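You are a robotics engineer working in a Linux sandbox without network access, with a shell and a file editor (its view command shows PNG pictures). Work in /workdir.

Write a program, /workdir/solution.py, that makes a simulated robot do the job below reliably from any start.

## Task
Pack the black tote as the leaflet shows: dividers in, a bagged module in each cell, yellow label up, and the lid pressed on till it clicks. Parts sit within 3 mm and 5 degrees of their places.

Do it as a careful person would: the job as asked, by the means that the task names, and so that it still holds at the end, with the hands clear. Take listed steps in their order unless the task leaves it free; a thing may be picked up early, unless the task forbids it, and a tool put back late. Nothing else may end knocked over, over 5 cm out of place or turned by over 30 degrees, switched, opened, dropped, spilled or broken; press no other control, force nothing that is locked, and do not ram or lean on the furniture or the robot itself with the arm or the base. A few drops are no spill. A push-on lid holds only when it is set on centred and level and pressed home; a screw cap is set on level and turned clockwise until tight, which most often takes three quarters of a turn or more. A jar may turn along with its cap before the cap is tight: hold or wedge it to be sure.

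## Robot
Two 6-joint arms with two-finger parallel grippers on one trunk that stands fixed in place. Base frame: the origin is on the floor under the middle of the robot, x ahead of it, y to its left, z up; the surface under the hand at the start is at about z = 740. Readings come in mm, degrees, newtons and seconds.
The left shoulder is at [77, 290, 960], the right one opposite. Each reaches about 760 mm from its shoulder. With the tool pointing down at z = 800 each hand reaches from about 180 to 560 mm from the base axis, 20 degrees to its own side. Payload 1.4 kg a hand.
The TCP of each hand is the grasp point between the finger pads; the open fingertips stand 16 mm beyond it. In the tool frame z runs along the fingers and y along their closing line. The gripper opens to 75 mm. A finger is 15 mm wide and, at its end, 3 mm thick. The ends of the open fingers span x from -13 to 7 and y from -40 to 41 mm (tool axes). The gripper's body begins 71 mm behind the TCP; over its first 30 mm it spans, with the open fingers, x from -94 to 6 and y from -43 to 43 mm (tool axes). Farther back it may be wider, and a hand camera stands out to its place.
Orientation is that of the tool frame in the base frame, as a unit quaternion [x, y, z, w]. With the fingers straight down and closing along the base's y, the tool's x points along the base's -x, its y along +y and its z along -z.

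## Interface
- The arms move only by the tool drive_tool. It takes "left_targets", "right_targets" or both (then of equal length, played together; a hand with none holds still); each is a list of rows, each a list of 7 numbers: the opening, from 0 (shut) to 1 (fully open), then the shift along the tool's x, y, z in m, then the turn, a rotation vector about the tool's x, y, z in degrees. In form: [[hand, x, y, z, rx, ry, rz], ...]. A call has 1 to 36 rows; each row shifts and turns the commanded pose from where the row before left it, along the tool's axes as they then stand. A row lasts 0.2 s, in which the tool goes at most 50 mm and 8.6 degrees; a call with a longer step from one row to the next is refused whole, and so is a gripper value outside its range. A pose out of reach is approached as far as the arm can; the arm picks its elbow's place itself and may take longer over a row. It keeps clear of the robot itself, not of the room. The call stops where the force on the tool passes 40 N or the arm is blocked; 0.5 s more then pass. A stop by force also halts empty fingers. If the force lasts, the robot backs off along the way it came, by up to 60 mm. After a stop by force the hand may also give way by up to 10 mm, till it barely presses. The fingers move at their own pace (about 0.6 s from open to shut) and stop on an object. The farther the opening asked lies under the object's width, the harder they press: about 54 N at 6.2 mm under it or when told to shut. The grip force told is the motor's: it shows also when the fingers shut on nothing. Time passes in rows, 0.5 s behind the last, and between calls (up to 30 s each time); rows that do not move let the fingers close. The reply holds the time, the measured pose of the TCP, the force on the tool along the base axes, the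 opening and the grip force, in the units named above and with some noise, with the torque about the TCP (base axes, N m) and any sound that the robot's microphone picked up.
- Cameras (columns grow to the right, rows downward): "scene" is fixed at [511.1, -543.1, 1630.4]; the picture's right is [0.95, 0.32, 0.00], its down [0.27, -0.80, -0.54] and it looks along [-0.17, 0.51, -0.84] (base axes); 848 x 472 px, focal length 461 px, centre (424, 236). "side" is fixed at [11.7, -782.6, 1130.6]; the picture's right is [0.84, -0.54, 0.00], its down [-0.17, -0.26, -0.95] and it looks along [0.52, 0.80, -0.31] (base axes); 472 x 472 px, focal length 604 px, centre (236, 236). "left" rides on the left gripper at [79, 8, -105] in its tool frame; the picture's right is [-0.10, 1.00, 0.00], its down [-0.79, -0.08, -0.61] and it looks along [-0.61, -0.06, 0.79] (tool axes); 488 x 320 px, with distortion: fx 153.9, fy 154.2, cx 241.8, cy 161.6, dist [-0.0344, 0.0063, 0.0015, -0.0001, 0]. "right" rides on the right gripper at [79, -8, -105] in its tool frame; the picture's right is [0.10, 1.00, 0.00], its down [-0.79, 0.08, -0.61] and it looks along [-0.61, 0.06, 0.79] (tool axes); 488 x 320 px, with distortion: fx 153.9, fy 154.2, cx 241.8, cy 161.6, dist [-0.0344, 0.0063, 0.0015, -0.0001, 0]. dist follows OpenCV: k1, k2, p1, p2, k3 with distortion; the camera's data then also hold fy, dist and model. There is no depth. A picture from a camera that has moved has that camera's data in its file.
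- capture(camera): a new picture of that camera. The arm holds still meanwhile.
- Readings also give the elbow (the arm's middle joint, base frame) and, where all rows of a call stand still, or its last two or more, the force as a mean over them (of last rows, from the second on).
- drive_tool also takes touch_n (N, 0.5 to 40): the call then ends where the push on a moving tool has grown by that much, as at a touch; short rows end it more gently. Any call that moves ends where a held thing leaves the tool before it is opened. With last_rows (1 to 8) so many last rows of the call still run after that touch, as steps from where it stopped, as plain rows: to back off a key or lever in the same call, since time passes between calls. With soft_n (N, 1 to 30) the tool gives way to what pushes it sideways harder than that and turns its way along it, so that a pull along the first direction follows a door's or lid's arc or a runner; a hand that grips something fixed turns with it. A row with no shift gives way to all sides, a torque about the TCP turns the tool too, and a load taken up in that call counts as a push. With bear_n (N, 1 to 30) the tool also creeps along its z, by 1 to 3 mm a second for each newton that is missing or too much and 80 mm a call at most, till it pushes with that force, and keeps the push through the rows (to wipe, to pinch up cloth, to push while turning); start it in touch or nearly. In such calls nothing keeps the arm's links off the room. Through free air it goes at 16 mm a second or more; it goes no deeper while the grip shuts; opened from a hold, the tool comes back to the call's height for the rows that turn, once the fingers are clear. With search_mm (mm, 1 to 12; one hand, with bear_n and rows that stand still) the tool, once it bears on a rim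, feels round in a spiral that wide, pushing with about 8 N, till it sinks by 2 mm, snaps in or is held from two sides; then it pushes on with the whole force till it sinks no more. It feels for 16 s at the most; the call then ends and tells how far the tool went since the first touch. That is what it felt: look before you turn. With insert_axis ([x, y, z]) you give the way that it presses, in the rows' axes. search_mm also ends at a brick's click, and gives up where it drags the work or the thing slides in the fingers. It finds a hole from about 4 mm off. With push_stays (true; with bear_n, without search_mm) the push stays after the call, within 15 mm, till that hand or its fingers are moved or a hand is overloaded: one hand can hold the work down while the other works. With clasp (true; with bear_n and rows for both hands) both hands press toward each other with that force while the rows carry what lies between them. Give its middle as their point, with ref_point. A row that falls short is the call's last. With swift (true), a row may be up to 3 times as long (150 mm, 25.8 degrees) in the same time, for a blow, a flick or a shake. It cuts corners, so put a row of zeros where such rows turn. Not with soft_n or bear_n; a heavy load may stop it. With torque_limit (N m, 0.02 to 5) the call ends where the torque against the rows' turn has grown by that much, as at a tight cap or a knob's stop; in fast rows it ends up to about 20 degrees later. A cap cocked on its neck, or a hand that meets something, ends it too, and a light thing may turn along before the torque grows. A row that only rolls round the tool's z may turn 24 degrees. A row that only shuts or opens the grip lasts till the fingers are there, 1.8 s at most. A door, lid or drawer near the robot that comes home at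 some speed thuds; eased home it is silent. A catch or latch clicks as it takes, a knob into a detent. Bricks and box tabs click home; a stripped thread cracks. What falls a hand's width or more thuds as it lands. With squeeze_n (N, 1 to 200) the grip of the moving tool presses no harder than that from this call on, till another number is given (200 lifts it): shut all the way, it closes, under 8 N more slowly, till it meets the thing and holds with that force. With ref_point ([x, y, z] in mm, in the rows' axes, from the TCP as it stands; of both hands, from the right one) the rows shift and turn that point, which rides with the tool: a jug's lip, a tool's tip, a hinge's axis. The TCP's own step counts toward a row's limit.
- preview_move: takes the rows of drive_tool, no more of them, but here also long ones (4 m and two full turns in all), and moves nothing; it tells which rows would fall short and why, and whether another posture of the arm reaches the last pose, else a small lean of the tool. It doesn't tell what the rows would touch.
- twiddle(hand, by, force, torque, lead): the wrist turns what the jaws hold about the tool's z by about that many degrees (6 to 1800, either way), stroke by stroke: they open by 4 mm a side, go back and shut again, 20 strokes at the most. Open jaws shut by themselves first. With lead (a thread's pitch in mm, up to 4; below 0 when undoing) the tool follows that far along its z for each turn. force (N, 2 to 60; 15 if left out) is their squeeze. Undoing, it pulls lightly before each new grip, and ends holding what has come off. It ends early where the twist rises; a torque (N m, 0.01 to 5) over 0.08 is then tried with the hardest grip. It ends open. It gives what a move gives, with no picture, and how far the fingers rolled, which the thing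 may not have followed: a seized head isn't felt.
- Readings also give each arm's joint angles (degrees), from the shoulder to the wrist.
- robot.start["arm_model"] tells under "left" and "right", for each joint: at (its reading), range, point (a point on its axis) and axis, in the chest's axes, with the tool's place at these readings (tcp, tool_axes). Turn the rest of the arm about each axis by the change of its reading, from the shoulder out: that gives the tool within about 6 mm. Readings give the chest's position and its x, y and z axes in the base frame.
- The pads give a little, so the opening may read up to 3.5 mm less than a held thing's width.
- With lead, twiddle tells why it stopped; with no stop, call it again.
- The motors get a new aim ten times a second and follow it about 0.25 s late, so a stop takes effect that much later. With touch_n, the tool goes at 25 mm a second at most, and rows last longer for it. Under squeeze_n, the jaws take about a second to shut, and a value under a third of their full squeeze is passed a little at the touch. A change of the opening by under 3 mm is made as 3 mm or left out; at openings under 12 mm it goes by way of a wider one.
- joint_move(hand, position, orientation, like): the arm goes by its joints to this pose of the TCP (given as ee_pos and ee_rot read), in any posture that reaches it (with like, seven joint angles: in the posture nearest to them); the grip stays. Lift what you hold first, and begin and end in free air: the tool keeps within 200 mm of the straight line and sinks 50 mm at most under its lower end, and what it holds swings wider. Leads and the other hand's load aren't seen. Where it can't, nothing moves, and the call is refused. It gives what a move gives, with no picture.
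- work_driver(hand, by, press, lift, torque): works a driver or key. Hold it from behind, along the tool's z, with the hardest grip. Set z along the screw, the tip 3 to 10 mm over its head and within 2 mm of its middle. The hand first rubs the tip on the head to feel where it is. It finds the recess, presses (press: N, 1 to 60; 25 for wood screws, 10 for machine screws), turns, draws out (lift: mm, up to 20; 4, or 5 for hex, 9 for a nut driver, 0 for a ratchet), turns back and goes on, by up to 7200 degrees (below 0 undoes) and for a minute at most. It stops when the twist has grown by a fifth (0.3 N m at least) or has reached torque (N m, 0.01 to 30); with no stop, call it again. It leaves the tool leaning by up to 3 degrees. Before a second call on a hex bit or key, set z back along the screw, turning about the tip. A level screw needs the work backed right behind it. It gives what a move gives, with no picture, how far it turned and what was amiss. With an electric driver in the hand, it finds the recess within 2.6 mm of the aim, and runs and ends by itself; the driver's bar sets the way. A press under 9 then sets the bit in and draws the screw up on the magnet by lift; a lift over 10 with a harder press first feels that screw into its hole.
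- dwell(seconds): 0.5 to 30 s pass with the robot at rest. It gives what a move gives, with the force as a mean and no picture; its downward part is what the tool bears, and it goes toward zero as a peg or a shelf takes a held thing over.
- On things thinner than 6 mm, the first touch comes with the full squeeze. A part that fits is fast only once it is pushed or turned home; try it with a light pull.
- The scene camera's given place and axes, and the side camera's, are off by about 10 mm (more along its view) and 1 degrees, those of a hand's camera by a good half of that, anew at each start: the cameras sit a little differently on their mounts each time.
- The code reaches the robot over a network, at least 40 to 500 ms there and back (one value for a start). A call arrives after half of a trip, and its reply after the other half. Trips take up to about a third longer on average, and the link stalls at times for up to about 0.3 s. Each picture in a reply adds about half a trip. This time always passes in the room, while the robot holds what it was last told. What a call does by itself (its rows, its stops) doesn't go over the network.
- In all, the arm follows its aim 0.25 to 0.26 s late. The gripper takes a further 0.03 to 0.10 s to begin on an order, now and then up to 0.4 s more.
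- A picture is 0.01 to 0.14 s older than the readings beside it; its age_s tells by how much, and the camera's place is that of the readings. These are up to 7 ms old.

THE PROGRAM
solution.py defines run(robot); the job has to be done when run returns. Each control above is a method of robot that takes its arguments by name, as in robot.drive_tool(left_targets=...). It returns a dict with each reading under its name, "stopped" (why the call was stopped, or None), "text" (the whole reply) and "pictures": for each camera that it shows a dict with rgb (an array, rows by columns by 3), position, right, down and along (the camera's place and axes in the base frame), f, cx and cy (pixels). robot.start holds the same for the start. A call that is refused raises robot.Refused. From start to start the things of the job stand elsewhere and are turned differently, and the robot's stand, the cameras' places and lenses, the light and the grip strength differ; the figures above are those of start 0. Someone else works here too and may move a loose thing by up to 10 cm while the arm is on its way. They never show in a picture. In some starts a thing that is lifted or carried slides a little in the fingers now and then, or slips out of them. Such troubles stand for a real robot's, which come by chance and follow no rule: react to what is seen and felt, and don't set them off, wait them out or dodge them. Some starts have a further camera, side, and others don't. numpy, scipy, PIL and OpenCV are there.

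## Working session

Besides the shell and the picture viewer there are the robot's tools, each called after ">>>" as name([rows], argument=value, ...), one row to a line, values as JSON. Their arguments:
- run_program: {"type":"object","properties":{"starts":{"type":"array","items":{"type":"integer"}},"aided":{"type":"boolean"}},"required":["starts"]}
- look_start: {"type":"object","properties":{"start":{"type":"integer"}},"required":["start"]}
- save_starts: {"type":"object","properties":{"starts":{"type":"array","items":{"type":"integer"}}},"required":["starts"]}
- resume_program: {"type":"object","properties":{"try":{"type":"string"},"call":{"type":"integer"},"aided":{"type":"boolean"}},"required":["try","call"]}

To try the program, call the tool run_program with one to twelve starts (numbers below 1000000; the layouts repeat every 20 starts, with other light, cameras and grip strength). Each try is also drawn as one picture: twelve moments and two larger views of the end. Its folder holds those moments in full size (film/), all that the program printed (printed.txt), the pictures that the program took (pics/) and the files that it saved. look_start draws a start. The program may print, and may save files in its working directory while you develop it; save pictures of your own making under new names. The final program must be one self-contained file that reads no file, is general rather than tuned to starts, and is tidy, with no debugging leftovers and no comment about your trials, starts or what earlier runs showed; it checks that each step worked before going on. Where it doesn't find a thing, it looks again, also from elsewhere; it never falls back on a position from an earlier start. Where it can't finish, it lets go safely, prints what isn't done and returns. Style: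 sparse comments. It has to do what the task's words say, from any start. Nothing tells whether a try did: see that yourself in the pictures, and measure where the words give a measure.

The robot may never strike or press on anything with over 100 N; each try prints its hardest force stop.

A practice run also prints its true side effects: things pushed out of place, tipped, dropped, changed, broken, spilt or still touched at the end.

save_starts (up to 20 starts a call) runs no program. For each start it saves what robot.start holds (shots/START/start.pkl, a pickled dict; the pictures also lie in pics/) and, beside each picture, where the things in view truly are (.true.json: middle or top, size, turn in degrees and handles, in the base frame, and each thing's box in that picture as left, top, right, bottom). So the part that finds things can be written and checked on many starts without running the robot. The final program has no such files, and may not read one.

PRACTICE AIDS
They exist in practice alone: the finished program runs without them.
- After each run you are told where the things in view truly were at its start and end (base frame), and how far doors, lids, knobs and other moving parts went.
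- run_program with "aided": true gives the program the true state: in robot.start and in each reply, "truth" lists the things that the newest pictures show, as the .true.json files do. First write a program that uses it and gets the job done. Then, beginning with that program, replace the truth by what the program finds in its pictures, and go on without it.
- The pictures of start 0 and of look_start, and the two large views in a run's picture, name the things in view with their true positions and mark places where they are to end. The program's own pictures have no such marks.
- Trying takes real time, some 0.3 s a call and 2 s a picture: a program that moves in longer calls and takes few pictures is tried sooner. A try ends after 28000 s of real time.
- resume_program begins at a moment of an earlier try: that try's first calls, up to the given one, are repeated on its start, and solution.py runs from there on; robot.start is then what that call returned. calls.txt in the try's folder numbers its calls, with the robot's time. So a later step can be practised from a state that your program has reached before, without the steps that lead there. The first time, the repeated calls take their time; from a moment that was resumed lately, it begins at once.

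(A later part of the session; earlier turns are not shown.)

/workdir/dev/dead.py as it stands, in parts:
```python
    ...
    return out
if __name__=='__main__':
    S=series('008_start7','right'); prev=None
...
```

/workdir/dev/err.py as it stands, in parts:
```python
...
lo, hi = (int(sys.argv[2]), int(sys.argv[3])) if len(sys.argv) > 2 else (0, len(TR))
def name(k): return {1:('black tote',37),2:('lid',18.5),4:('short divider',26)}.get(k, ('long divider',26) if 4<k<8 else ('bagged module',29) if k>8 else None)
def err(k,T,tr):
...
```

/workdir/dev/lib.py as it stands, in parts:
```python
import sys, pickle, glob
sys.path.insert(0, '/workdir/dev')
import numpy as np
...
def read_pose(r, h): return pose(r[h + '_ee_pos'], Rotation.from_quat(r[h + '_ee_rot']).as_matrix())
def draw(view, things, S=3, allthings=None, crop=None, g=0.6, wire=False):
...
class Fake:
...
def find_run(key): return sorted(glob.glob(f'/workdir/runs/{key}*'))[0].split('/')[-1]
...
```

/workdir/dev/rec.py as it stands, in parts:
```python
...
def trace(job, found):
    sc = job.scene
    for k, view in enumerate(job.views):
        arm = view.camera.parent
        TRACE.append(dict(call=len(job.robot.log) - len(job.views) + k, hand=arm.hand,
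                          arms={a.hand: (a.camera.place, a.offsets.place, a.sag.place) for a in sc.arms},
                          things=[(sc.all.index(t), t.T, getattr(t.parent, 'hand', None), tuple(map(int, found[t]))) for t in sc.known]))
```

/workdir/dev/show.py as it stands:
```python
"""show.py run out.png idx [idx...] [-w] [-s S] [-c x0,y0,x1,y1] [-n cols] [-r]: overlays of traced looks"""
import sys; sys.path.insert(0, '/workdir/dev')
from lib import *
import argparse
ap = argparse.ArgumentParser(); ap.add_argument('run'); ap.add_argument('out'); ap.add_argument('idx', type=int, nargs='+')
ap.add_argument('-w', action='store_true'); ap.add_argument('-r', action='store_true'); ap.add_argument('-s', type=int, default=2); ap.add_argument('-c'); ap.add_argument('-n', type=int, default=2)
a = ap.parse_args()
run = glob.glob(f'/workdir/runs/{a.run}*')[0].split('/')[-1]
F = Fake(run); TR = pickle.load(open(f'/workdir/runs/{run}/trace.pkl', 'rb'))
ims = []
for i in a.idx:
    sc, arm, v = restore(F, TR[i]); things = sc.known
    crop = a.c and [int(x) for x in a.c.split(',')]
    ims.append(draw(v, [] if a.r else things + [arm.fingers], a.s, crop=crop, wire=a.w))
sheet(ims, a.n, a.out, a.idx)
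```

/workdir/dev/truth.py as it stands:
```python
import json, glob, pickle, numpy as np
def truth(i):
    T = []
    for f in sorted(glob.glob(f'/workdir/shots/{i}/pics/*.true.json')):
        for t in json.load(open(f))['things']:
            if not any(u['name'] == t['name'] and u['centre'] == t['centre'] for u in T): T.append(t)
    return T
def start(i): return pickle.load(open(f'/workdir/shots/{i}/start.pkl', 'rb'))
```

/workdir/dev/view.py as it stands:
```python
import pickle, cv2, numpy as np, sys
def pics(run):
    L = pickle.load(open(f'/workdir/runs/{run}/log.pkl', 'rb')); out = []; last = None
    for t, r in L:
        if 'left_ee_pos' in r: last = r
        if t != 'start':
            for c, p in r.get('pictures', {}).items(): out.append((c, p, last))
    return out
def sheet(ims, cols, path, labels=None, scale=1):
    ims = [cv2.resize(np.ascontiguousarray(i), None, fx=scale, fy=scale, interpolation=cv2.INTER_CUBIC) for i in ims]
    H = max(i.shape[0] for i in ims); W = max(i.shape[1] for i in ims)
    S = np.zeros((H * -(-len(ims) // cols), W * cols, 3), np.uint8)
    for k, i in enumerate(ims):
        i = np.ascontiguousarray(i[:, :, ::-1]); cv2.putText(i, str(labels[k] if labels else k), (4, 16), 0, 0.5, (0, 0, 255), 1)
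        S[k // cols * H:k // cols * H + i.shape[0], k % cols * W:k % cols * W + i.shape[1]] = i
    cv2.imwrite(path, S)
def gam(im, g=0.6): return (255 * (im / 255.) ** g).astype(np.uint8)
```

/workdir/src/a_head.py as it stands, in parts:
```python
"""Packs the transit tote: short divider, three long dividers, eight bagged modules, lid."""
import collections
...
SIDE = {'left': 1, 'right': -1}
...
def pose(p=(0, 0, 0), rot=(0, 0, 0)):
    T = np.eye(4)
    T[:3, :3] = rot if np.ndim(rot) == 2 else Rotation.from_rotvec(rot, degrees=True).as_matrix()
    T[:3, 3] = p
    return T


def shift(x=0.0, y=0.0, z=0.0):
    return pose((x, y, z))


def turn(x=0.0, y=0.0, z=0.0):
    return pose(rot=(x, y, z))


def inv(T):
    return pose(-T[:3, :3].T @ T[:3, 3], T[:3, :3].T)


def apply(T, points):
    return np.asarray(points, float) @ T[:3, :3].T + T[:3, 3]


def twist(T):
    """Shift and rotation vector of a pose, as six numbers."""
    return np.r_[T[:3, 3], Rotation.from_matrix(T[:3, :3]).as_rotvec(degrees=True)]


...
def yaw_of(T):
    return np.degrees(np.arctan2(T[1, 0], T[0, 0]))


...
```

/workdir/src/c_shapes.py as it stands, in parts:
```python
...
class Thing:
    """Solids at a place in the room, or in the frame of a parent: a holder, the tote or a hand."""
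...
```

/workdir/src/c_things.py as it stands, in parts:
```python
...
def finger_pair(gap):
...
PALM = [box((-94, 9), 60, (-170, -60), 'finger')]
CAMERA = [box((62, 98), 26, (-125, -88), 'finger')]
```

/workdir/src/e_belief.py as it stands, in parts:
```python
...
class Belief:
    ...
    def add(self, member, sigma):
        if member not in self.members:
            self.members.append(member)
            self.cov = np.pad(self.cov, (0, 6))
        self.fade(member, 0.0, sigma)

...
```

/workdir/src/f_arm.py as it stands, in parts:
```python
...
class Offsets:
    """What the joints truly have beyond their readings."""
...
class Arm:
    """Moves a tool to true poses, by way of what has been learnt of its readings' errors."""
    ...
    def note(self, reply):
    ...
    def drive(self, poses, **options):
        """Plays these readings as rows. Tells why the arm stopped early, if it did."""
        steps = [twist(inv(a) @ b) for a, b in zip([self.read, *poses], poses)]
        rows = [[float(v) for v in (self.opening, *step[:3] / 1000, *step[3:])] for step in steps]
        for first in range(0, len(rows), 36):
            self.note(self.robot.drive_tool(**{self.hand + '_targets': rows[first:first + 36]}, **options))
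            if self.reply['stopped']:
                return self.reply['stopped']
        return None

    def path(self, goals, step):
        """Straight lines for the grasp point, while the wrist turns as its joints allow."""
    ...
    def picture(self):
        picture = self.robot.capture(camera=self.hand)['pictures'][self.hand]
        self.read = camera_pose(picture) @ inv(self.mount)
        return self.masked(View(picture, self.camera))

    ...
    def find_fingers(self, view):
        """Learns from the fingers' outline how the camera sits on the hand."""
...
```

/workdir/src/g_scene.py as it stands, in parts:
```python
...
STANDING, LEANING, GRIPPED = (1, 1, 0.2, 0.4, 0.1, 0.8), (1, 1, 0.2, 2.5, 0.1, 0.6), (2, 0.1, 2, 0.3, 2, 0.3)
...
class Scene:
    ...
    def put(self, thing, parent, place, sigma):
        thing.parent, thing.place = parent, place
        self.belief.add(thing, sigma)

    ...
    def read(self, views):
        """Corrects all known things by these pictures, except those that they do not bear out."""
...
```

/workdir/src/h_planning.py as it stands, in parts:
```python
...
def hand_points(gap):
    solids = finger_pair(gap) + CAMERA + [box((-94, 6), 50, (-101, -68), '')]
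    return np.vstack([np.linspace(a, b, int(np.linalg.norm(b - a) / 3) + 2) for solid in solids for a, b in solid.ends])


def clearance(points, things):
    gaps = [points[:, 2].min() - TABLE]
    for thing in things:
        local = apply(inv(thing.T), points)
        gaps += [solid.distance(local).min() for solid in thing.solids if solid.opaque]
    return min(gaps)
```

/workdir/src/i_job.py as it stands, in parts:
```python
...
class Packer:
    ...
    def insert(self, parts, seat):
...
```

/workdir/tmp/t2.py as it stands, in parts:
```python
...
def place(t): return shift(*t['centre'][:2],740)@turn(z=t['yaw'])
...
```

View /workdir/tmp/a.png

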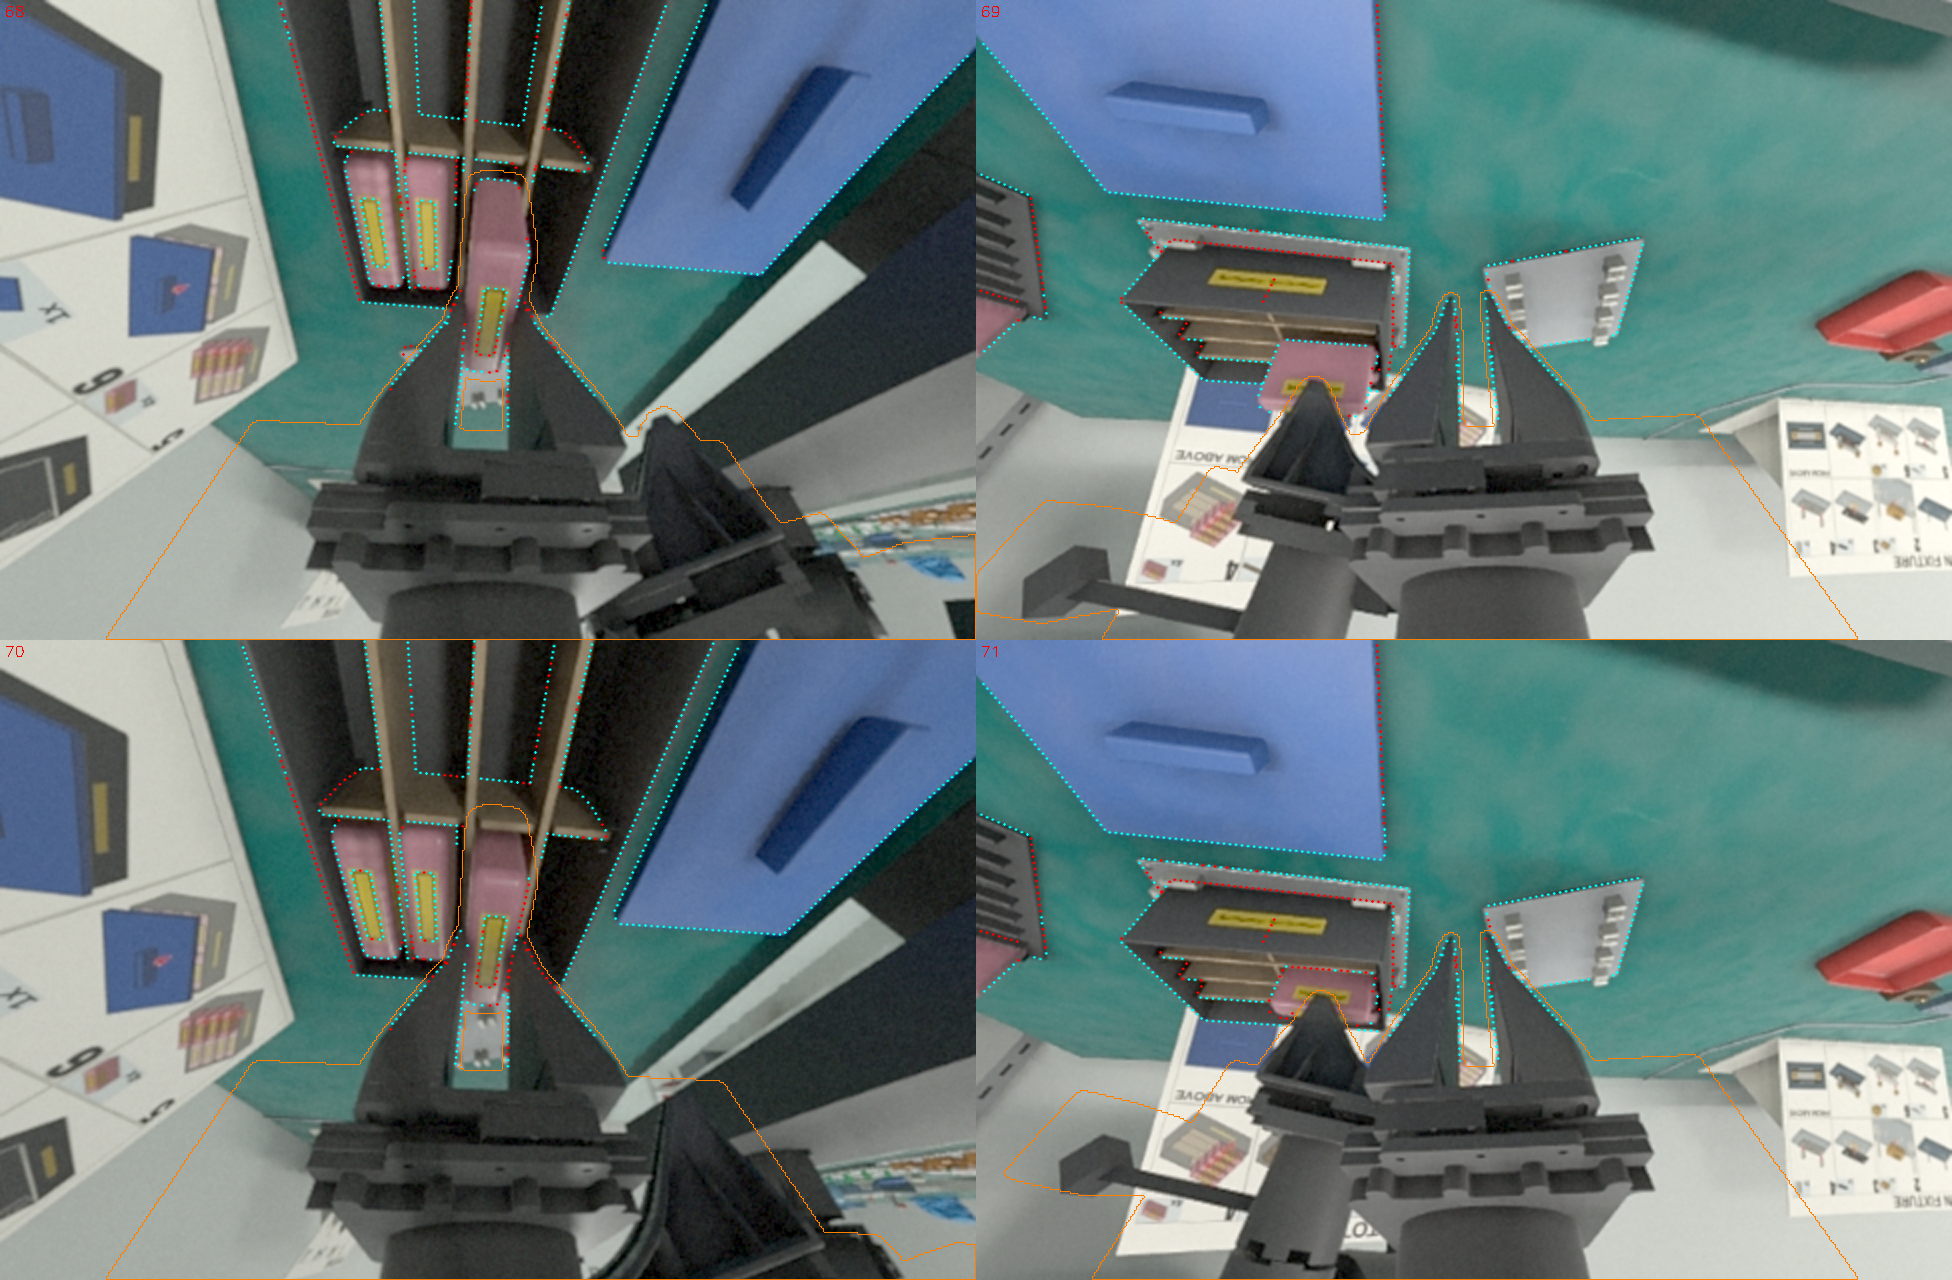

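```bash
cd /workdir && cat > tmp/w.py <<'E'
import sys; sys.path.insert(0,'dev')
from lib import *
F=Fake('010_start7')
for n,r in F.L[-40:]:
    if n[0]!='capture' and 'text' in r and 'would meet' in r['text']:
        A,B=read_pose(r,'left'),read_pose(r,'right')
        body=finger_pair(20)+PALM+CAMERA
        P=np.vstack([np.linspace(a,b,12) for s in body for a,b in s.ends])
        print(clearance(apply(A,P),[Thing(solids=body,place=B)]), clearance(apply(B,P),[Thing(solids=body,place=A)]), clearance(apply(B,hand_points(20)),[Thing(solids=body,place=A)]))
E
python3 tmp/w.py; python3 dev/show.py 010 tmp/a.png 68 -s 6 -r -c 130,0,340,210 -n 1; python3 dev/show.py 010 tmp/b.png 69 -s 7 -r -c 60,95,240,225 -n 1
```

```text
-17.151289134664836 -25.01736396878173 -21.44634188676872
-17.525650086201665 -25.73627999136201 -20.059718729634767
-17.50998941378569 -25.73539223410507 -20.08363813288571
-17.50998941378569 -25.73539223410507 -20.08363813288571
-17.47088081949596 -25.714753961053603 -20.123680244986815
-18.330386229715913 -25.968353126489532 -20.701837901823637
-18.33012419565148 -25.992524563413014 -20.79531611481434
-18.34350893566767 -25.966285247687082 -20.67551469364821
-18.34350893566767 -25.966285247687082 -20.67551469364821
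-18.33012419565145 -25.992524563413014 -20.79531611481434
-18.33012419565145 -25.992524563413014 -20.79531611481434
-18.33012419565145 -25.992524563413014 -20.79531611481434
-18.219737167092347 -25.829437643641903 -20.736944909909766
-18.22000175174645 -25.80526620671842 -20.643466696919063
-18.219737167092347 -25.829437643641917 -20.736944909909766
-18.219737167092347 -25.829437643641917 -20.736944909909766
-18.206334744432866 -25.83150552244436 -20.763268118085193
-18.206334744432866 -25.83150552244436 -20.763268118085193
-18.206334744432866 -25.83150552244436 -20.763268118085193
-18.206334744432866 -25.83150552244436 -20.763268118085193
-18.21947258243827 -25.8536090805654 -20.83042312290047
```

View /workdir/tmp/a.png

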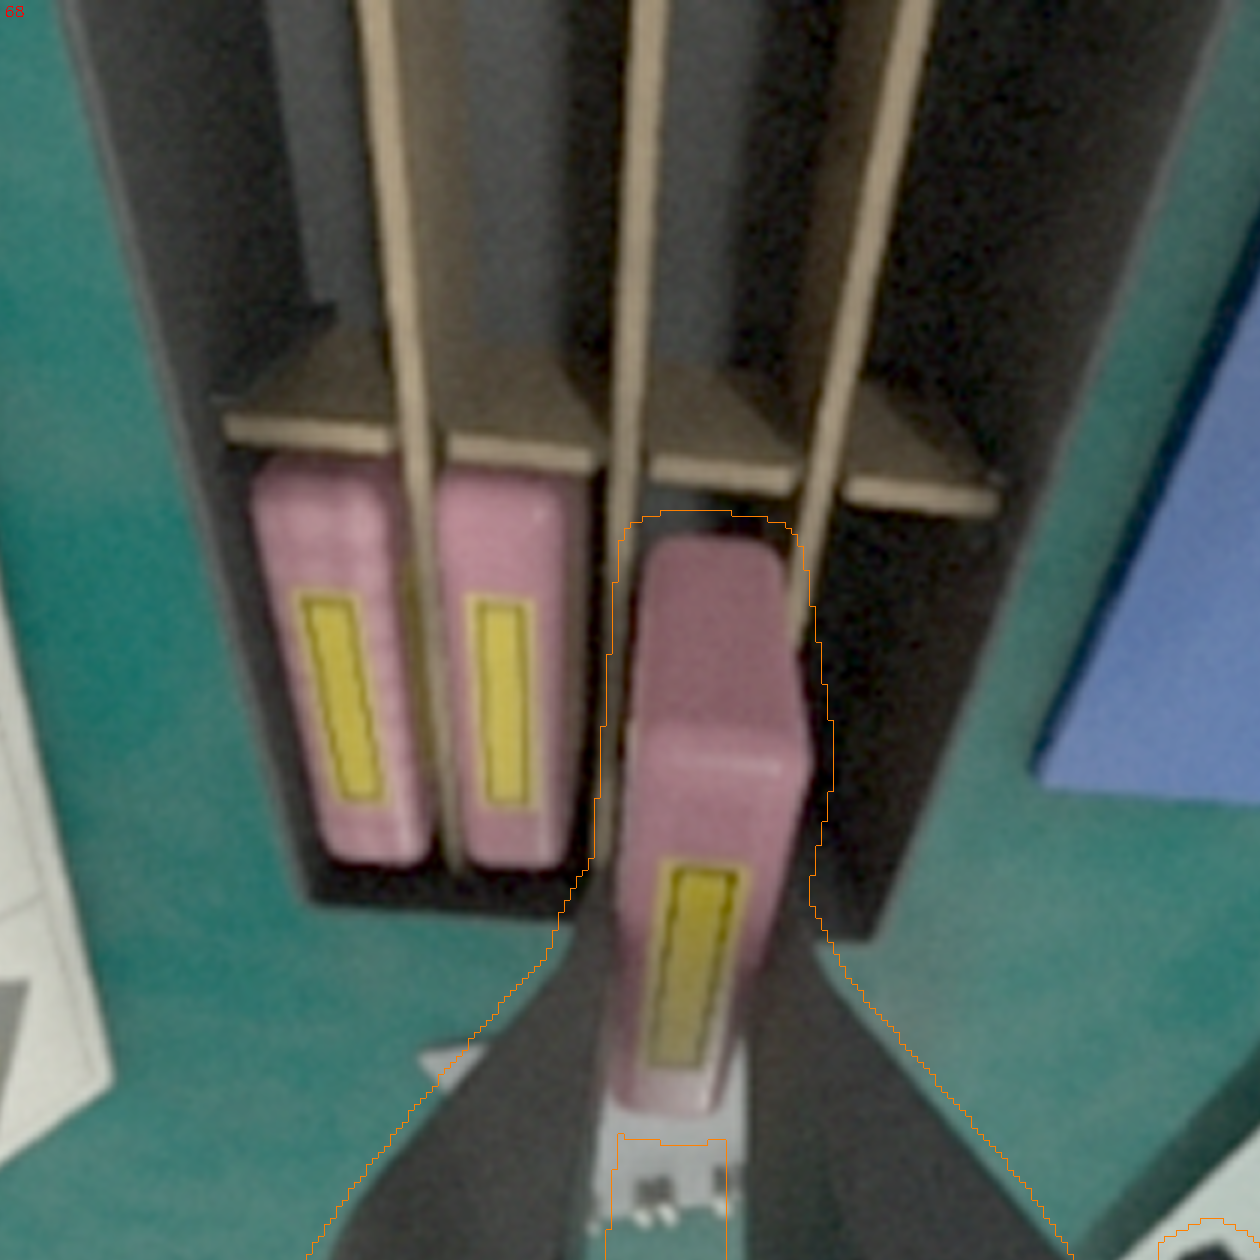

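View /workdir/tmp/b.png

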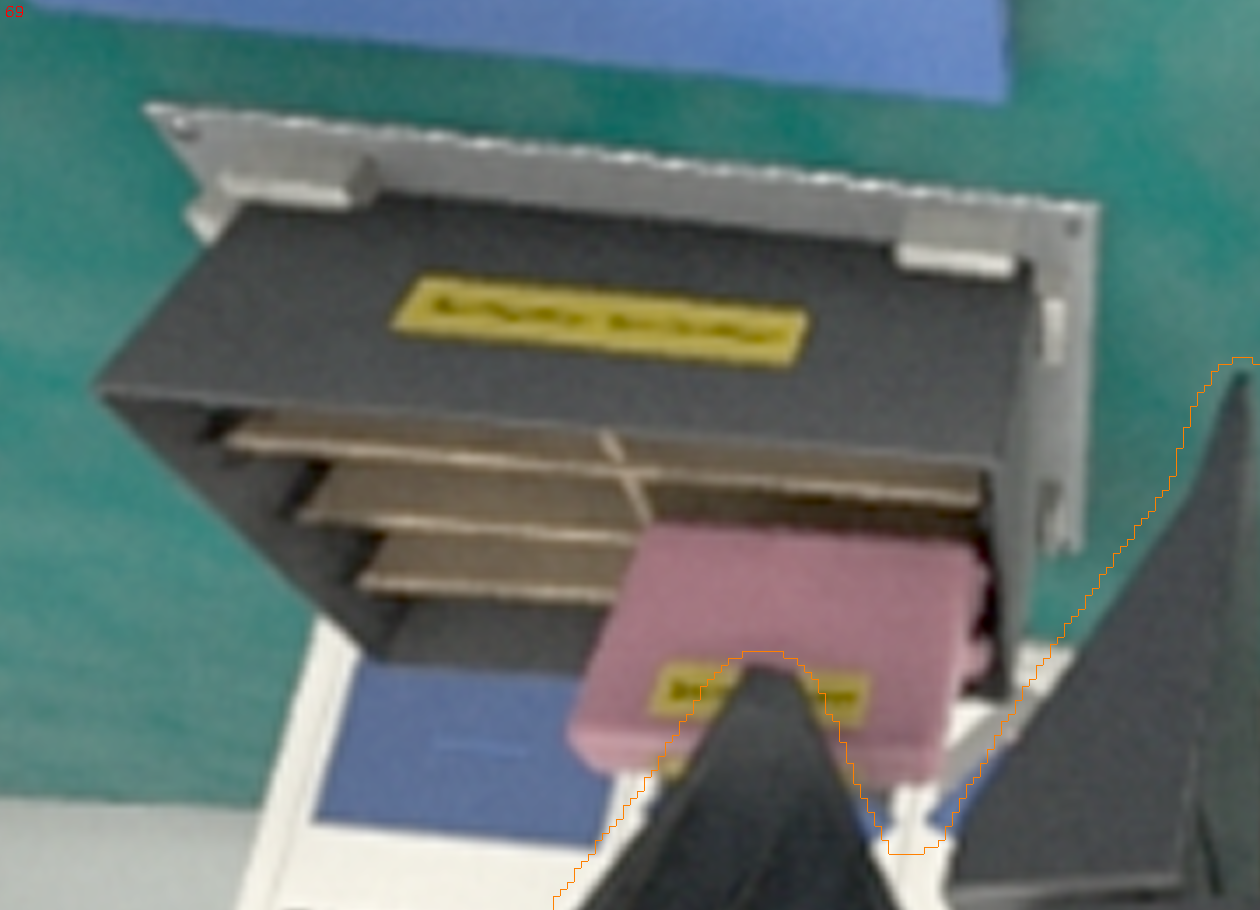

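```bash
cd /workdir && python3 dev/err.py 010 44 81; cat > tmp/s.py <<'E'
import sys; sys.path.insert(0,'dev')
from lib import *
F=Fake(find_run(sys.argv[1]))
prev=None
for i,(n,r) in enumerate(F.L):
    if 'left_ee_pos' not in r: continue
    for h in SIDE:
        if r[h+'_finger_force']>20:
            T=read_pose(r,h)
            c=[x for x in r.get('truth',[]) if ('module' in x['name'] or 'divider' in x['name']) and 'holder' not in x['name']]
            if not c: continue
            x=min(c,key=lambda x:np.linalg.norm(x['centre']-T[:3,3]))
            if i>int(sys.argv[2]) and i<int(sys.argv[3]): print(i,h[0],x['name'][:8],x['centre'],apply(inv(T),x['centre']).round(1),x.get('tilt'),r[h+'_finger_gap'],r[h+'_finger_force'], r[h+'_force'])
E
python3 tmp/s.py 010 255 290
```

```text
46 r HELD bagged d=[4.  2.4 1.1] yaw 1 tilt est 2 true 3 (np.int64(53), np.int64(76)) |  d=[ 5.2  2.7 -0. ] yaw 
47 l HELD bagged d=[4.  2.4 1.1] yaw 1 tilt est 2 true 3 (np.int64(53), np.int64(76)) |  d=[ 5.2  2.7 -0. ] yaw 
48 r HELD bagged d=[4.4 2.6 1.7] yaw 1 tilt est 1 true 2 (np.int64(58), np.int64(79)) |  d=[ 5.4  3.  -0. ] yaw 
49 l HELD bagged d=[4.4 2.6 1.7] yaw 1 tilt est 1 true 2 (np.int64(58), np.int64(79)) |  d=[ 5.4  3.  -0. ] yaw 
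50 r HELD bagged d=[3.9 3.7 1. ] yaw 1 tilt est 0 true 1 (np.int64(37), np.int64(61)) |  d=[ 5.2  3.2 -0. ] yaw 
51 l HELD bagged d=[3.9 3.7 1. ] yaw 1 tilt est 0 true 1 (np.int64(37), np.int64(61)) |  d=[ 5.2  3.2 -0. ] yaw 
56 r HELD bagged d=[4.1 3.9 1.1] yaw 1 tilt est 2 true 2 (np.int64(57), np.int64(77)) |  d=[ 5.7  4.3 -0. ] yaw 
57 l HELD bagged d=[4.1 3.9 1.1] yaw 1 tilt est 2 true 2 (np.int64(57), np.int64(77)) |  d=[ 5.7  4.3 -0. ] yaw 
58 r HELD bagged d=[5.  4.1 1.3] yaw 1 tilt est 0 true 0 (np.int64(59), np.int64(86)) |  d=[ 5.8  4.4 -0. ] yaw 
59 l HELD bagged d=[5.  4.1 1.3] yaw 1 tilt est 0 true 0 (np.int64(59), np.int64(86)) |  d=[ 5.8  4.4 -0. ] yaw 
60 r HELD bagged d=[4.7 4.8 0.7] yaw 0 tilt est 0 true 0 (np.int64(41), np.int64(65)) |  d=[ 5.8  4.5 -0. ] yaw 
61 l HELD bagged d=[4.7 4.8 0.7] yaw 0 tilt est 0 true 0 (np.int64(41), np.int64(65)) |  d=[ 5.8  4.5 -0. ] yaw 
66 r HELD bagged d=[4.6 3.8 1.7] yaw 1 tilt est 2 true 1 (np.int64(64), np.int64(78)) |  d=[ 5.5  4.2 -0. ] yaw 
67 l HELD bagged d=[4.6 3.8 1.7] yaw 1 tilt est 2 true 1 (np.int64(64), np.int64(78)) |  d=[ 5.5  4.2 -0. ] yaw 
68 r HELD bagged d=[4.  3.3 2.1] yaw 1 tilt est 0 true 1 (np.int64(69), np.int64(88)) |  d=[ 5.6  4.3 -0. ] yaw 
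69 l HELD bagged d=[4.  3.3 1.1] yaw 1 tilt est 0 true 1 (np.int64(69), np.int64(88)) |  d=[ 5.6  4.3 -0. ] yaw 
70 r HELD bagged d=[3.8 2.6 3.8] yaw 0 tilt est 2 true 3 (np.int64(26), np.int64(58)) |  d=[ 5.6  4.5 -0. ] yaw 
71 l HELD bagged d=[3.8 2.6 3.8] yaw 0 tilt est 2 true 3 (np.int64(26), np.int64(58)) |  d=[ 5.6  4.5 -0. ] yaw 
76 r HELD bagged d=[4.9 2.1 1.6] yaw 1 tilt est 1 true 2 (np.int64(60), np.int64(84)) |  d=[ 5.3  4.  -0. ] yaw 
77 l HELD bagged d=[4.9 2.1 1.6] yaw 1 tilt est 1 true 2 (np.int64(60), np.int64(84)) |  d=[ 5.3  4.  -0. ] yaw 
78 r HELD bagged d=[4.4 2.  2.1] yaw 1 tilt est 2 true 2 (np.int64(68), np.int64(86)) |  d=[ 5.5  3.9 -0. ] yaw 
79 l HELD bagged d=[4.4 2.  2.1] yaw 1 tilt est 2 true 2 (np.int64(68), np.int64(86)) |  d=[ 5.5  3.9 -0. ] yaw 
80 r HELD bagged d=[4.6 2.  1.4] yaw 1 tilt est 2 true 2 (np.int64(67), np.int64(86)) |  d=[ 5.6  3.8 -0. ] yaw 
81 l HELD bagged d=[4.6 2.  1.4] yaw 1 tilt est 2 true 2 (np.int64(67), np.int64(86)) |  d=[ 5.6  3.8 -0. ] yaw 
257 r bagged m [417.0, -309.0, 774.0] [ 2.4  0.8 24.3] 1 20.3 38.9 [1.1, 0.5, 0.8]
258 r bagged m [416.0, -309.0, 851.0] [ 2.5  0.5 24.4] 1 20.3 38.8 [-1.1, 0.0, -1.0]
259 r bagged m [419.0, 20.0, 861.0] [ 1.6  2.  26.3] 1 20.3 39.2 [-6.3, -5.1, -1.9]
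262 r bagged m [417.0, 25.0, 853.0] [ 2.6  1.4 26.9] 1 20.3 38.4 [-3.2, -2.8, -0.5]
263 r bagged m [417.0, 26.0, 845.0] [ 2.1  1.2 26.8] 1 20.3 38.2 [-1.0, -1.0, 0.0]
264 r bagged m [416.0, 25.0, 839.0] [ 1.2  2.1 28. ] 1 20.3 38.3 [2.9, 3.9, 0.8]
265 r bagged m [416.0, 25.0, 838.0] [ 1.9  1.  26.6] 1 20.3 38.5 [-2.9, -3.5, -0.9]
266 r bagged m [416.0, 26.0, 838.0] [ 1.3  1.9 27.1] 1 20.3 39.0 [0.6, 1.2, 0.1]
267 r bagged m [416.0, 26.0, 835.0] [ 0.6  2.4 27.9] 1 20.3 38.8 [-2.0, -1.9, -0.8]
270 r bagged m [418.0, 26.0, 834.0] [ 0.9  2.1 27.1] 1 20.3 38.7 [0.9, 0.9, 0.2]
271 r bagged m [418.0, 23.0, 829.0] [ 1.5  2.3 26.7] 1 20.3 38.5 [-4.2, -2.2, -2.1]
272 r bagged m [419.0, 24.0, 824.0] [ 1.5  1.9 27.3] 1 20.3 38.4 [2.2, 1.7, 0.4]
273 r bagged m [418.0, 24.0, 812.0] [ 1.7  1.6 32.6] 2 20.3 37.9 [2.7, 1.4, 0.1]
274 r bagged m [418.0, 24.0, 810.0] [ 2.2  1.4 32.9] 3 20.3 37.5 [-1.9, -1.9, -0.3]
275 r bagged m [419.0, 25.0, 805.0] [ 3.   0.4 33.7] 3 20.3 37.7 [4.2, 3.9, 0.9]
278 r bagged m [419.0, 25.0, 799.0] [ 2.9  0.2 33.4] 1 20.3 38.0 [-0.4, -0.5, -0.4]
279 r bagged m [418.0, 26.0, 795.0] [ 3.4  0.7 33.7] 1 20.3 37.6 [-2.2, -2.3, 1.0]
280 r bagged m [418.0, 26.0, 788.0] [ 3.7  0.3 33.8] 1 20.3 37.2 [4.2, 4.0, 0.3]
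281 r bagged m [417.0, 25.0, 784.0] [ 3.   0.8 33.5] 0 20.3 37.6 [1.6, 0.9, 1.3]
282 r bagged m [417.0, 25.0, 784.0] [ 3.7  0.4 33.7] 1 20.3 37.6 [4.4, 3.8, 1.2]
```

```bash
cd /workdir && cat > dev/replay.py <<'E'
"""Replays the looks of a run through the present src (estimation only)."""
import sys; sys.path.insert(0, '/workdir/dev')
import lib
from lib import *
lib.log = lambda *a: None
NAMES = lambda k: {1: ('black tote', 37), 2: ('lid', 18.5), 4: ('short divider', 26)}.get(k, ('long divider', 26) if 4 < k < 8 else ('bagged module', 29) if k > 8 else None)
def terr(k, T, tr):
    n, h = NAMES(k); c = apply(T, [0, 0, h]); cand = [x for x in tr if n in x['name'] and 'holder' not in x['name']]
    if not cand: return np.full(3, np.nan)
    x = min(cand, key=lambda x: np.linalg.norm(x['centre'] - c)); d = c - x['centre']
    return d if np.linalg.norm(d) < 16 else np.full(3, np.nan)
def replay(key, setup=None, upto=9999):
    run = find_run(key); F = Fake(run); TR = pickle.load(open(f'/workdir/runs/{run}/trace.pkl', 'rb'))
    by = {t['call']: (i, t) for i, t in enumerate(TR)}
    sc = Scene(F); views = []; seen = set()
    if setup: setup(sc)
    for n, (c, r) in enumerate(F.L):
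        if n == 0: continue
        if 'left_ee_pos' in r:
            for a in sc.arms:
                if a.hand + '_targets' in c[1] or c[1].get('hand') == a.hand: a.note(r)
            continue
        if c[0] != 'capture' or c[1]['camera'] not in SIDE: continue
        arm = [a for a in sc.arms if a.hand == c[1]['camera']][0]; F.now = r
        if n not in by:
            if arm.hand not in seen: arm.find_fingers(arm.picture()); seen.add(arm.hand)
            continue
        i, t = by[n]
        if i > upto: return
        if not views:
            ref = pose()
            for k, T, hand, f in t['things']:
                th = sc.all[k]; a = [x for x in sc.arms if x.hand == hand]
                if a and th.parent is not a[0]:
                    old = Arm.__new__(Arm); old.__dict__.update(a[0].__dict__); old.offsets, old.sag, old.solved = Offsets(), Thing(place=t['arms'][hand][2]), None; old.offsets.place = t['arms'][hand][1]
                    sc.put(th, a[0], inv(old.T) @ T, GRIPPED); a[0].held = th; th.leeway = np.array(GRIPPED)
                elif not a and isinstance(th.parent, Arm):
                    th.parent.held = None; tote = [x[1] for x in t['things'] if x[0] == 1][0]
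                    p = inv(tote) @ T
                    seat = shift(0 if k < 8 else 43.5 * np.sign(p[0, 3]), 31 * round(p[1, 3] / 31) if k < 8 else 31 * np.floor(p[1, 3] / 31) + 15.5, 7 if k > 2 else 62) @ turn(z=90 * round(yaw_of(p) / 90))
                    if hasattr(sc, 'seat'): sc.seat(th, seat)
                    else: th.leeway = np.array([0.7, 0.7, 0.2, 0.4, 0.2, 0.5]); sc.put(th, sc.tote, seat, [2, 2, 2, 1.5, 1, 1.5])
                elif th not in sc.known:
                    if th.parent is None:
                        if th is sc.nest and T[1, 0] < 0: T = T @ turn(z=180)
                        sc.put(th, None, T, [5, 5, 0, 0, 0, 1.5])
                    else: sc.belief.add(th, 0.7 * th.leeway)
        views.append(arm.picture())
        if n + 1 in by and F.L[n + 1][0][1]['camera'] != arm.hand: continue
        found = sc.read(views)
        yield i, sc, views, found, r.get('truth', []) + F.L[n - len(views) + 1][1].get('truth', [])
        views = []
if __name__ == '__main__':
    for key in sys.argv[1:]:
        R = []
        for i, sc, views, found, tr in replay(key):
            for a in sc.arms:
                if a.held and found[sc.tote][1] > 50:
                    k = sc.all.index(a.held); e, et = terr(k, a.held.T, tr), terr(1, sc.tote.T, tr)
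                    R.append([k, *(e - et)]); print(i, a.held.name[:6], 'rel', (e - et).round(1), 'tote', et.round(1), *found[a.held], *found[sc.tote])
        R = np.array(R)
        for nm, m in (('cards', (R[:, 0] > 3) & (R[:, 0] < 8)), ('modules', R[:, 0] > 8)): print(nm, np.nanmean(R[m, 1:], 0), np.nanstd(R[m, 1:], 0))
        for k, th in enumerate(sc.all):
            if k > 3 and th.parent is sc.tote: print(th.name, th.place[:3, 3], terr(k, th.T, tr) - terr(1, sc.tote.T, tr))
E
time python3 dev/replay.py 010; python3 - <<'E'
import sys; sys.path.insert(0,'/workdir/dev')
from lib import *
F=Fake('010_start7')
for x in F.L[275][1]['truth']: print({k:v for k,v in x.items() if k!='box'})
E
```

```text
7 short  rel [-1.6 -1.1  2.1] tote [ 2.1 -0.2  0. ] 29 59 165 261
9 short  rel [-1.5 -0.4  1.5] tote [ 2.3 -0.7  0. ] 33 62 163 266
11 short  rel [-1.1 -0.9  1.2] tote [ 1.4 -0.8  0. ] 20 51 155 286
17 long d rel [-0.4 -1.   1.3] tote [ 1.6 -0.9  0. ] 55 69 124 227
19 long d rel [ 0.3 -0.6  0.6] tote [ 1.6 -0.8  0. ] 60 67 104 204
21 long d rel [-0.7 -1.7  0.7] tote [ 1.7 -0.8  0. ] 65 71 129 217
27 long d rel [-0.4 -0.2  0.7] tote [ 1.6 -1.2  0. ] 70 76 125 206
29 long d rel [-0.8  0.3  1.4] tote [ 1.7 -1.3  0. ] 55 59 125 207
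31 long d rel [-0.4  0.1  1.2] tote [ 1.7 -1.2  0. ] 53 56 133 216
37 long d rel [-0.5  0.1  1.6] tote [ 1.8 -1.1 -0. ] 60 67 133 208
39 long d rel [-0.8  0.9  0.9] tote [ 1.9 -1.2 -0. ] 56 66 112 209
41 long d rel [-0.9  0.7  0.8] tote [ 2.  -1.2 -0. ] 53 57 143 232
47 module rel [nan nan nan] tote [ 3.7  0.4 -0. ] 24 122 132 217
49 module rel [nan nan nan] tote [ 3.8  0.5 -0. ] 38 126 126 220
51 module rel [nan nan nan] tote [ 3.9  0.7 -0. ] 37 124 135 209
57 module rel [ 0.5 -0.4  1.7] tote [ 4.3  1.4 -0. ] 59 102 128 213
59 module rel [ 1.4 -0.2  1.2] tote [ 4.3  1.4 -0. ] 67 105 118 222
61 module rel [1.1 0.2 0.8] tote [ 4.3  1.5 -0. ] 48 86 173 237
67 module rel [ 1.7 -0.4  2.5] tote [ 4.   1.6 -0. ] 46 96 157 211
69 module rel [ 0.7 -1.   1.8] tote [ 4.1  1.8 -0. ] 56 115 167 221
71 module rel [ 0.5 -0.7  8.2] tote [ 4.  2. -0.] 35 84 179 232
77 module rel [ 1.2 -1.9  3. ] tote [ 3.9  2.  -0. ] 53 84 146 198
79 module rel [ 0.7 -1.7  3.4] tote [ 4.  2. -0.] 67 86 147 198
81 module rel [ 0.7 -1.6  2.6] tote [ 4.1  2.  -0. ] 68 85 146 197
83 module rel [ 0.8 -1.6  2.6] tote [ 4.1  1.9 -0. ] 69 85 147 197
cards [-0.74 -0.31  1.16] [0.49 0.75 0.43]
modules [ 0.94 -0.94  2.77] [0.38 0.72 1.96]
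short divider [ 0.27 -0.25  8.02] [0.14 0.2  1.02]
long divider [ -0.07 -32.2    8.52] [1.32 0.14 1.51]
long divider [-0.28 -0.67  8.54] [ 0.54 -0.37  1.54]
long divider [-0.25 31.1   8.09] [-0.2  -0.44  1.09]
module [ 44.52 -48.29   8.27] [1.14 0.71 1.27]
module [ 42.81 -17.92   8.66] [0.28 0.75 1.66]
module [43.62 14.5   8.72] [-0.44 -0.38  1.72]
{'name': 'short divider', 'centre': [431.0, -19.0, 773.0], 'size': [119.0, 3.0, 52.0], 'yaw': 0.0, 'tilt': 0, 'foot_top_z': [747.0, 799.0]}
{'name': 'long divider', 'centre': [462.0, -19.0, 773.0], 'size': [177.0, 3.0, 52.0], 'yaw': -90.0, 'tilt': 0, 'foot_top_z': [747.0, 799.0]}
{'name': 'long divider', 'centre': [431.0, -19.0, 773.0], 'size': [177.0, 3.0, 52.0], 'yaw': -90.0, 'tilt': 0, 'foot_top_z': [747.0, 799.0]}
{'name': 'long divider', 'centre': [400.0, -19.0, 773.0], 'size': [177.0, 3.0, 52.0], 'yaw': -90.0, 'tilt': 0, 'foot_top_z': [747.0, 799.0]}
{'name': 'bagged module', 'centre': [478.0, 25.0, 776.0], 'size': [78.0, 21.0, 58.0], 'yaw': -90.0, 'tilt': 0, 'foot_top_z': [747.0, 805.0]}
{'name': 'bagged module', 'centre': [449.0, 23.0, 776.0], 'size': [78.0, 21.0, 58.0], 'yaw': -90.0, 'tilt': 0, 'foot_top_z': [747.0, 805.0]}
{'name': 'bagged module', 'centre': [419.0, 25.0, 805.0], 'size': [78.0, 21.0, 58.0], 'yaw': -90.0, 'tilt': 3, 'foot_top_z': [774.0, 836.0]}
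{'name': 'bagged module', 'centre': [461.0, -340.0, 774.0], 'size': [78.0, 21.0, 58.0], 'yaw': -125.0, 'tilt': 0, 'foot_top_z': [745.0, 803.0]}
{'name': 'bagged module', 'centre': [269.0, -331.0, 774.0], 'size': [78.0, 21.0, 58.0], 'yaw': -125.0, 'tilt': 0, 'foot_top_z': [745.0, 803.0]}
{'name': 'bagged module', 'centre': [313.0, -362.0, 774.0], 'size': [78.0, 21.0, 58.0], 'yaw': -125.0, 'tilt': 0, 'foot_top_z': [745.0, 803.0]}
{'name': 'bagged module', 'centre': [357.0, -394.0, 774.0], 'size': [78.0, 21.0, 58.0], 'yaw': -125.0, 'tilt': 0, 'foot_top_z': [745.0, 803.0]}
{'name': 'bagged module', 'centre': [401.0, -425.0, 774.0], 'size': [78.0, 21.0, 58.0], 'yaw': -125.0, 'tilt': 0, 'foot_top_z': [745.0, 803.0]}
{'name': 'blue lid', 'centre': [253.0, -31.0, 758.0], 'size': [192.0, 134.0, 37.0], 'yaw': -89.0, 'tilt': 0, 'foot_top_z': [740.0, 777.0]}
{'name': 'black tote', 'centre': [431.0, -19.0, 777.0], 'size': [185.0, 127.0, 68.0], 'yaw': -90.0, 'tilt': 0, 'foot_top_z': [743.0, 811.0]}
{'name': 'divider holder', 'centre': [402.0, 249.0, 751.0], 'size': [140.0, 148.0, 22.0], 'yaw': -67.0, 'tilt': 0, 'foot_top_z': [740.0, 762.0]}
{'name': 'tote leaflet', 'centre': [670.0, 17.0, 873.0], 'size': [420.0, 193.0, 265.0], 'yaw': -102.0, 'tilt': 0, 'foot_top_z': [740.0, 1005.0]}
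real	1m23.050s
user	2m16.768s
sys	0m0.172s
```

```bash
cd /workdir && cat > tmp/d.py <<'E'
import sys; sys.path.insert(0,'dev')
from replay import *
ims=[]
for i, sc, views, found, tr in replay('010', upto=47):
    if i in (45,47):
        for v in views: ims.append(draw(v, sc.known+[v.camera.parent.fingers], 2))
        a=sc.arms[1]; print(i, twist(inv(a.mount)@a.camera.place), a.offsets.place, twist(a.sag.place), a.held and twist(a.held.place))
TR = pickle.load(open(f'/workdir/runs/010_start7/trace.pkl', 'rb'))
c,o,s=TR[46]['arms']['right']; print(twist(inv(a.mount)@c), o, twist(s))
sheet(ims,2,'tmp/a.png')
E
OMP_NUM_THREADS=1 python3 tmp/d.py
```

```text
45 [-2.89 -1.6  -0.1   0.09 -0.01  0.5 ] [-0.29 -1.71  0.7  -0.66 -0.19  0.24] [ 1.05  0.64 -0.74 -0.    0.01  0.2 ] None
47 [-2.89 -1.64 -0.14  0.07 -0.01  0.49] [-0.16 -0.81 -0.02 -0.57 -0.1   0.19] [1.76 1.34 1.26 0.39 0.16 0.02] [  29.16   -4.2    32.07 -176.35    0.19   30.08]
[-2.91 -1.68 -0.    0.06 -0.01  0.45] [ 0.13 -0.23 -0.61 -0.55 -0.02  0.19] [1.08 0.75 1.72 0.09 0.05 0.16]
```

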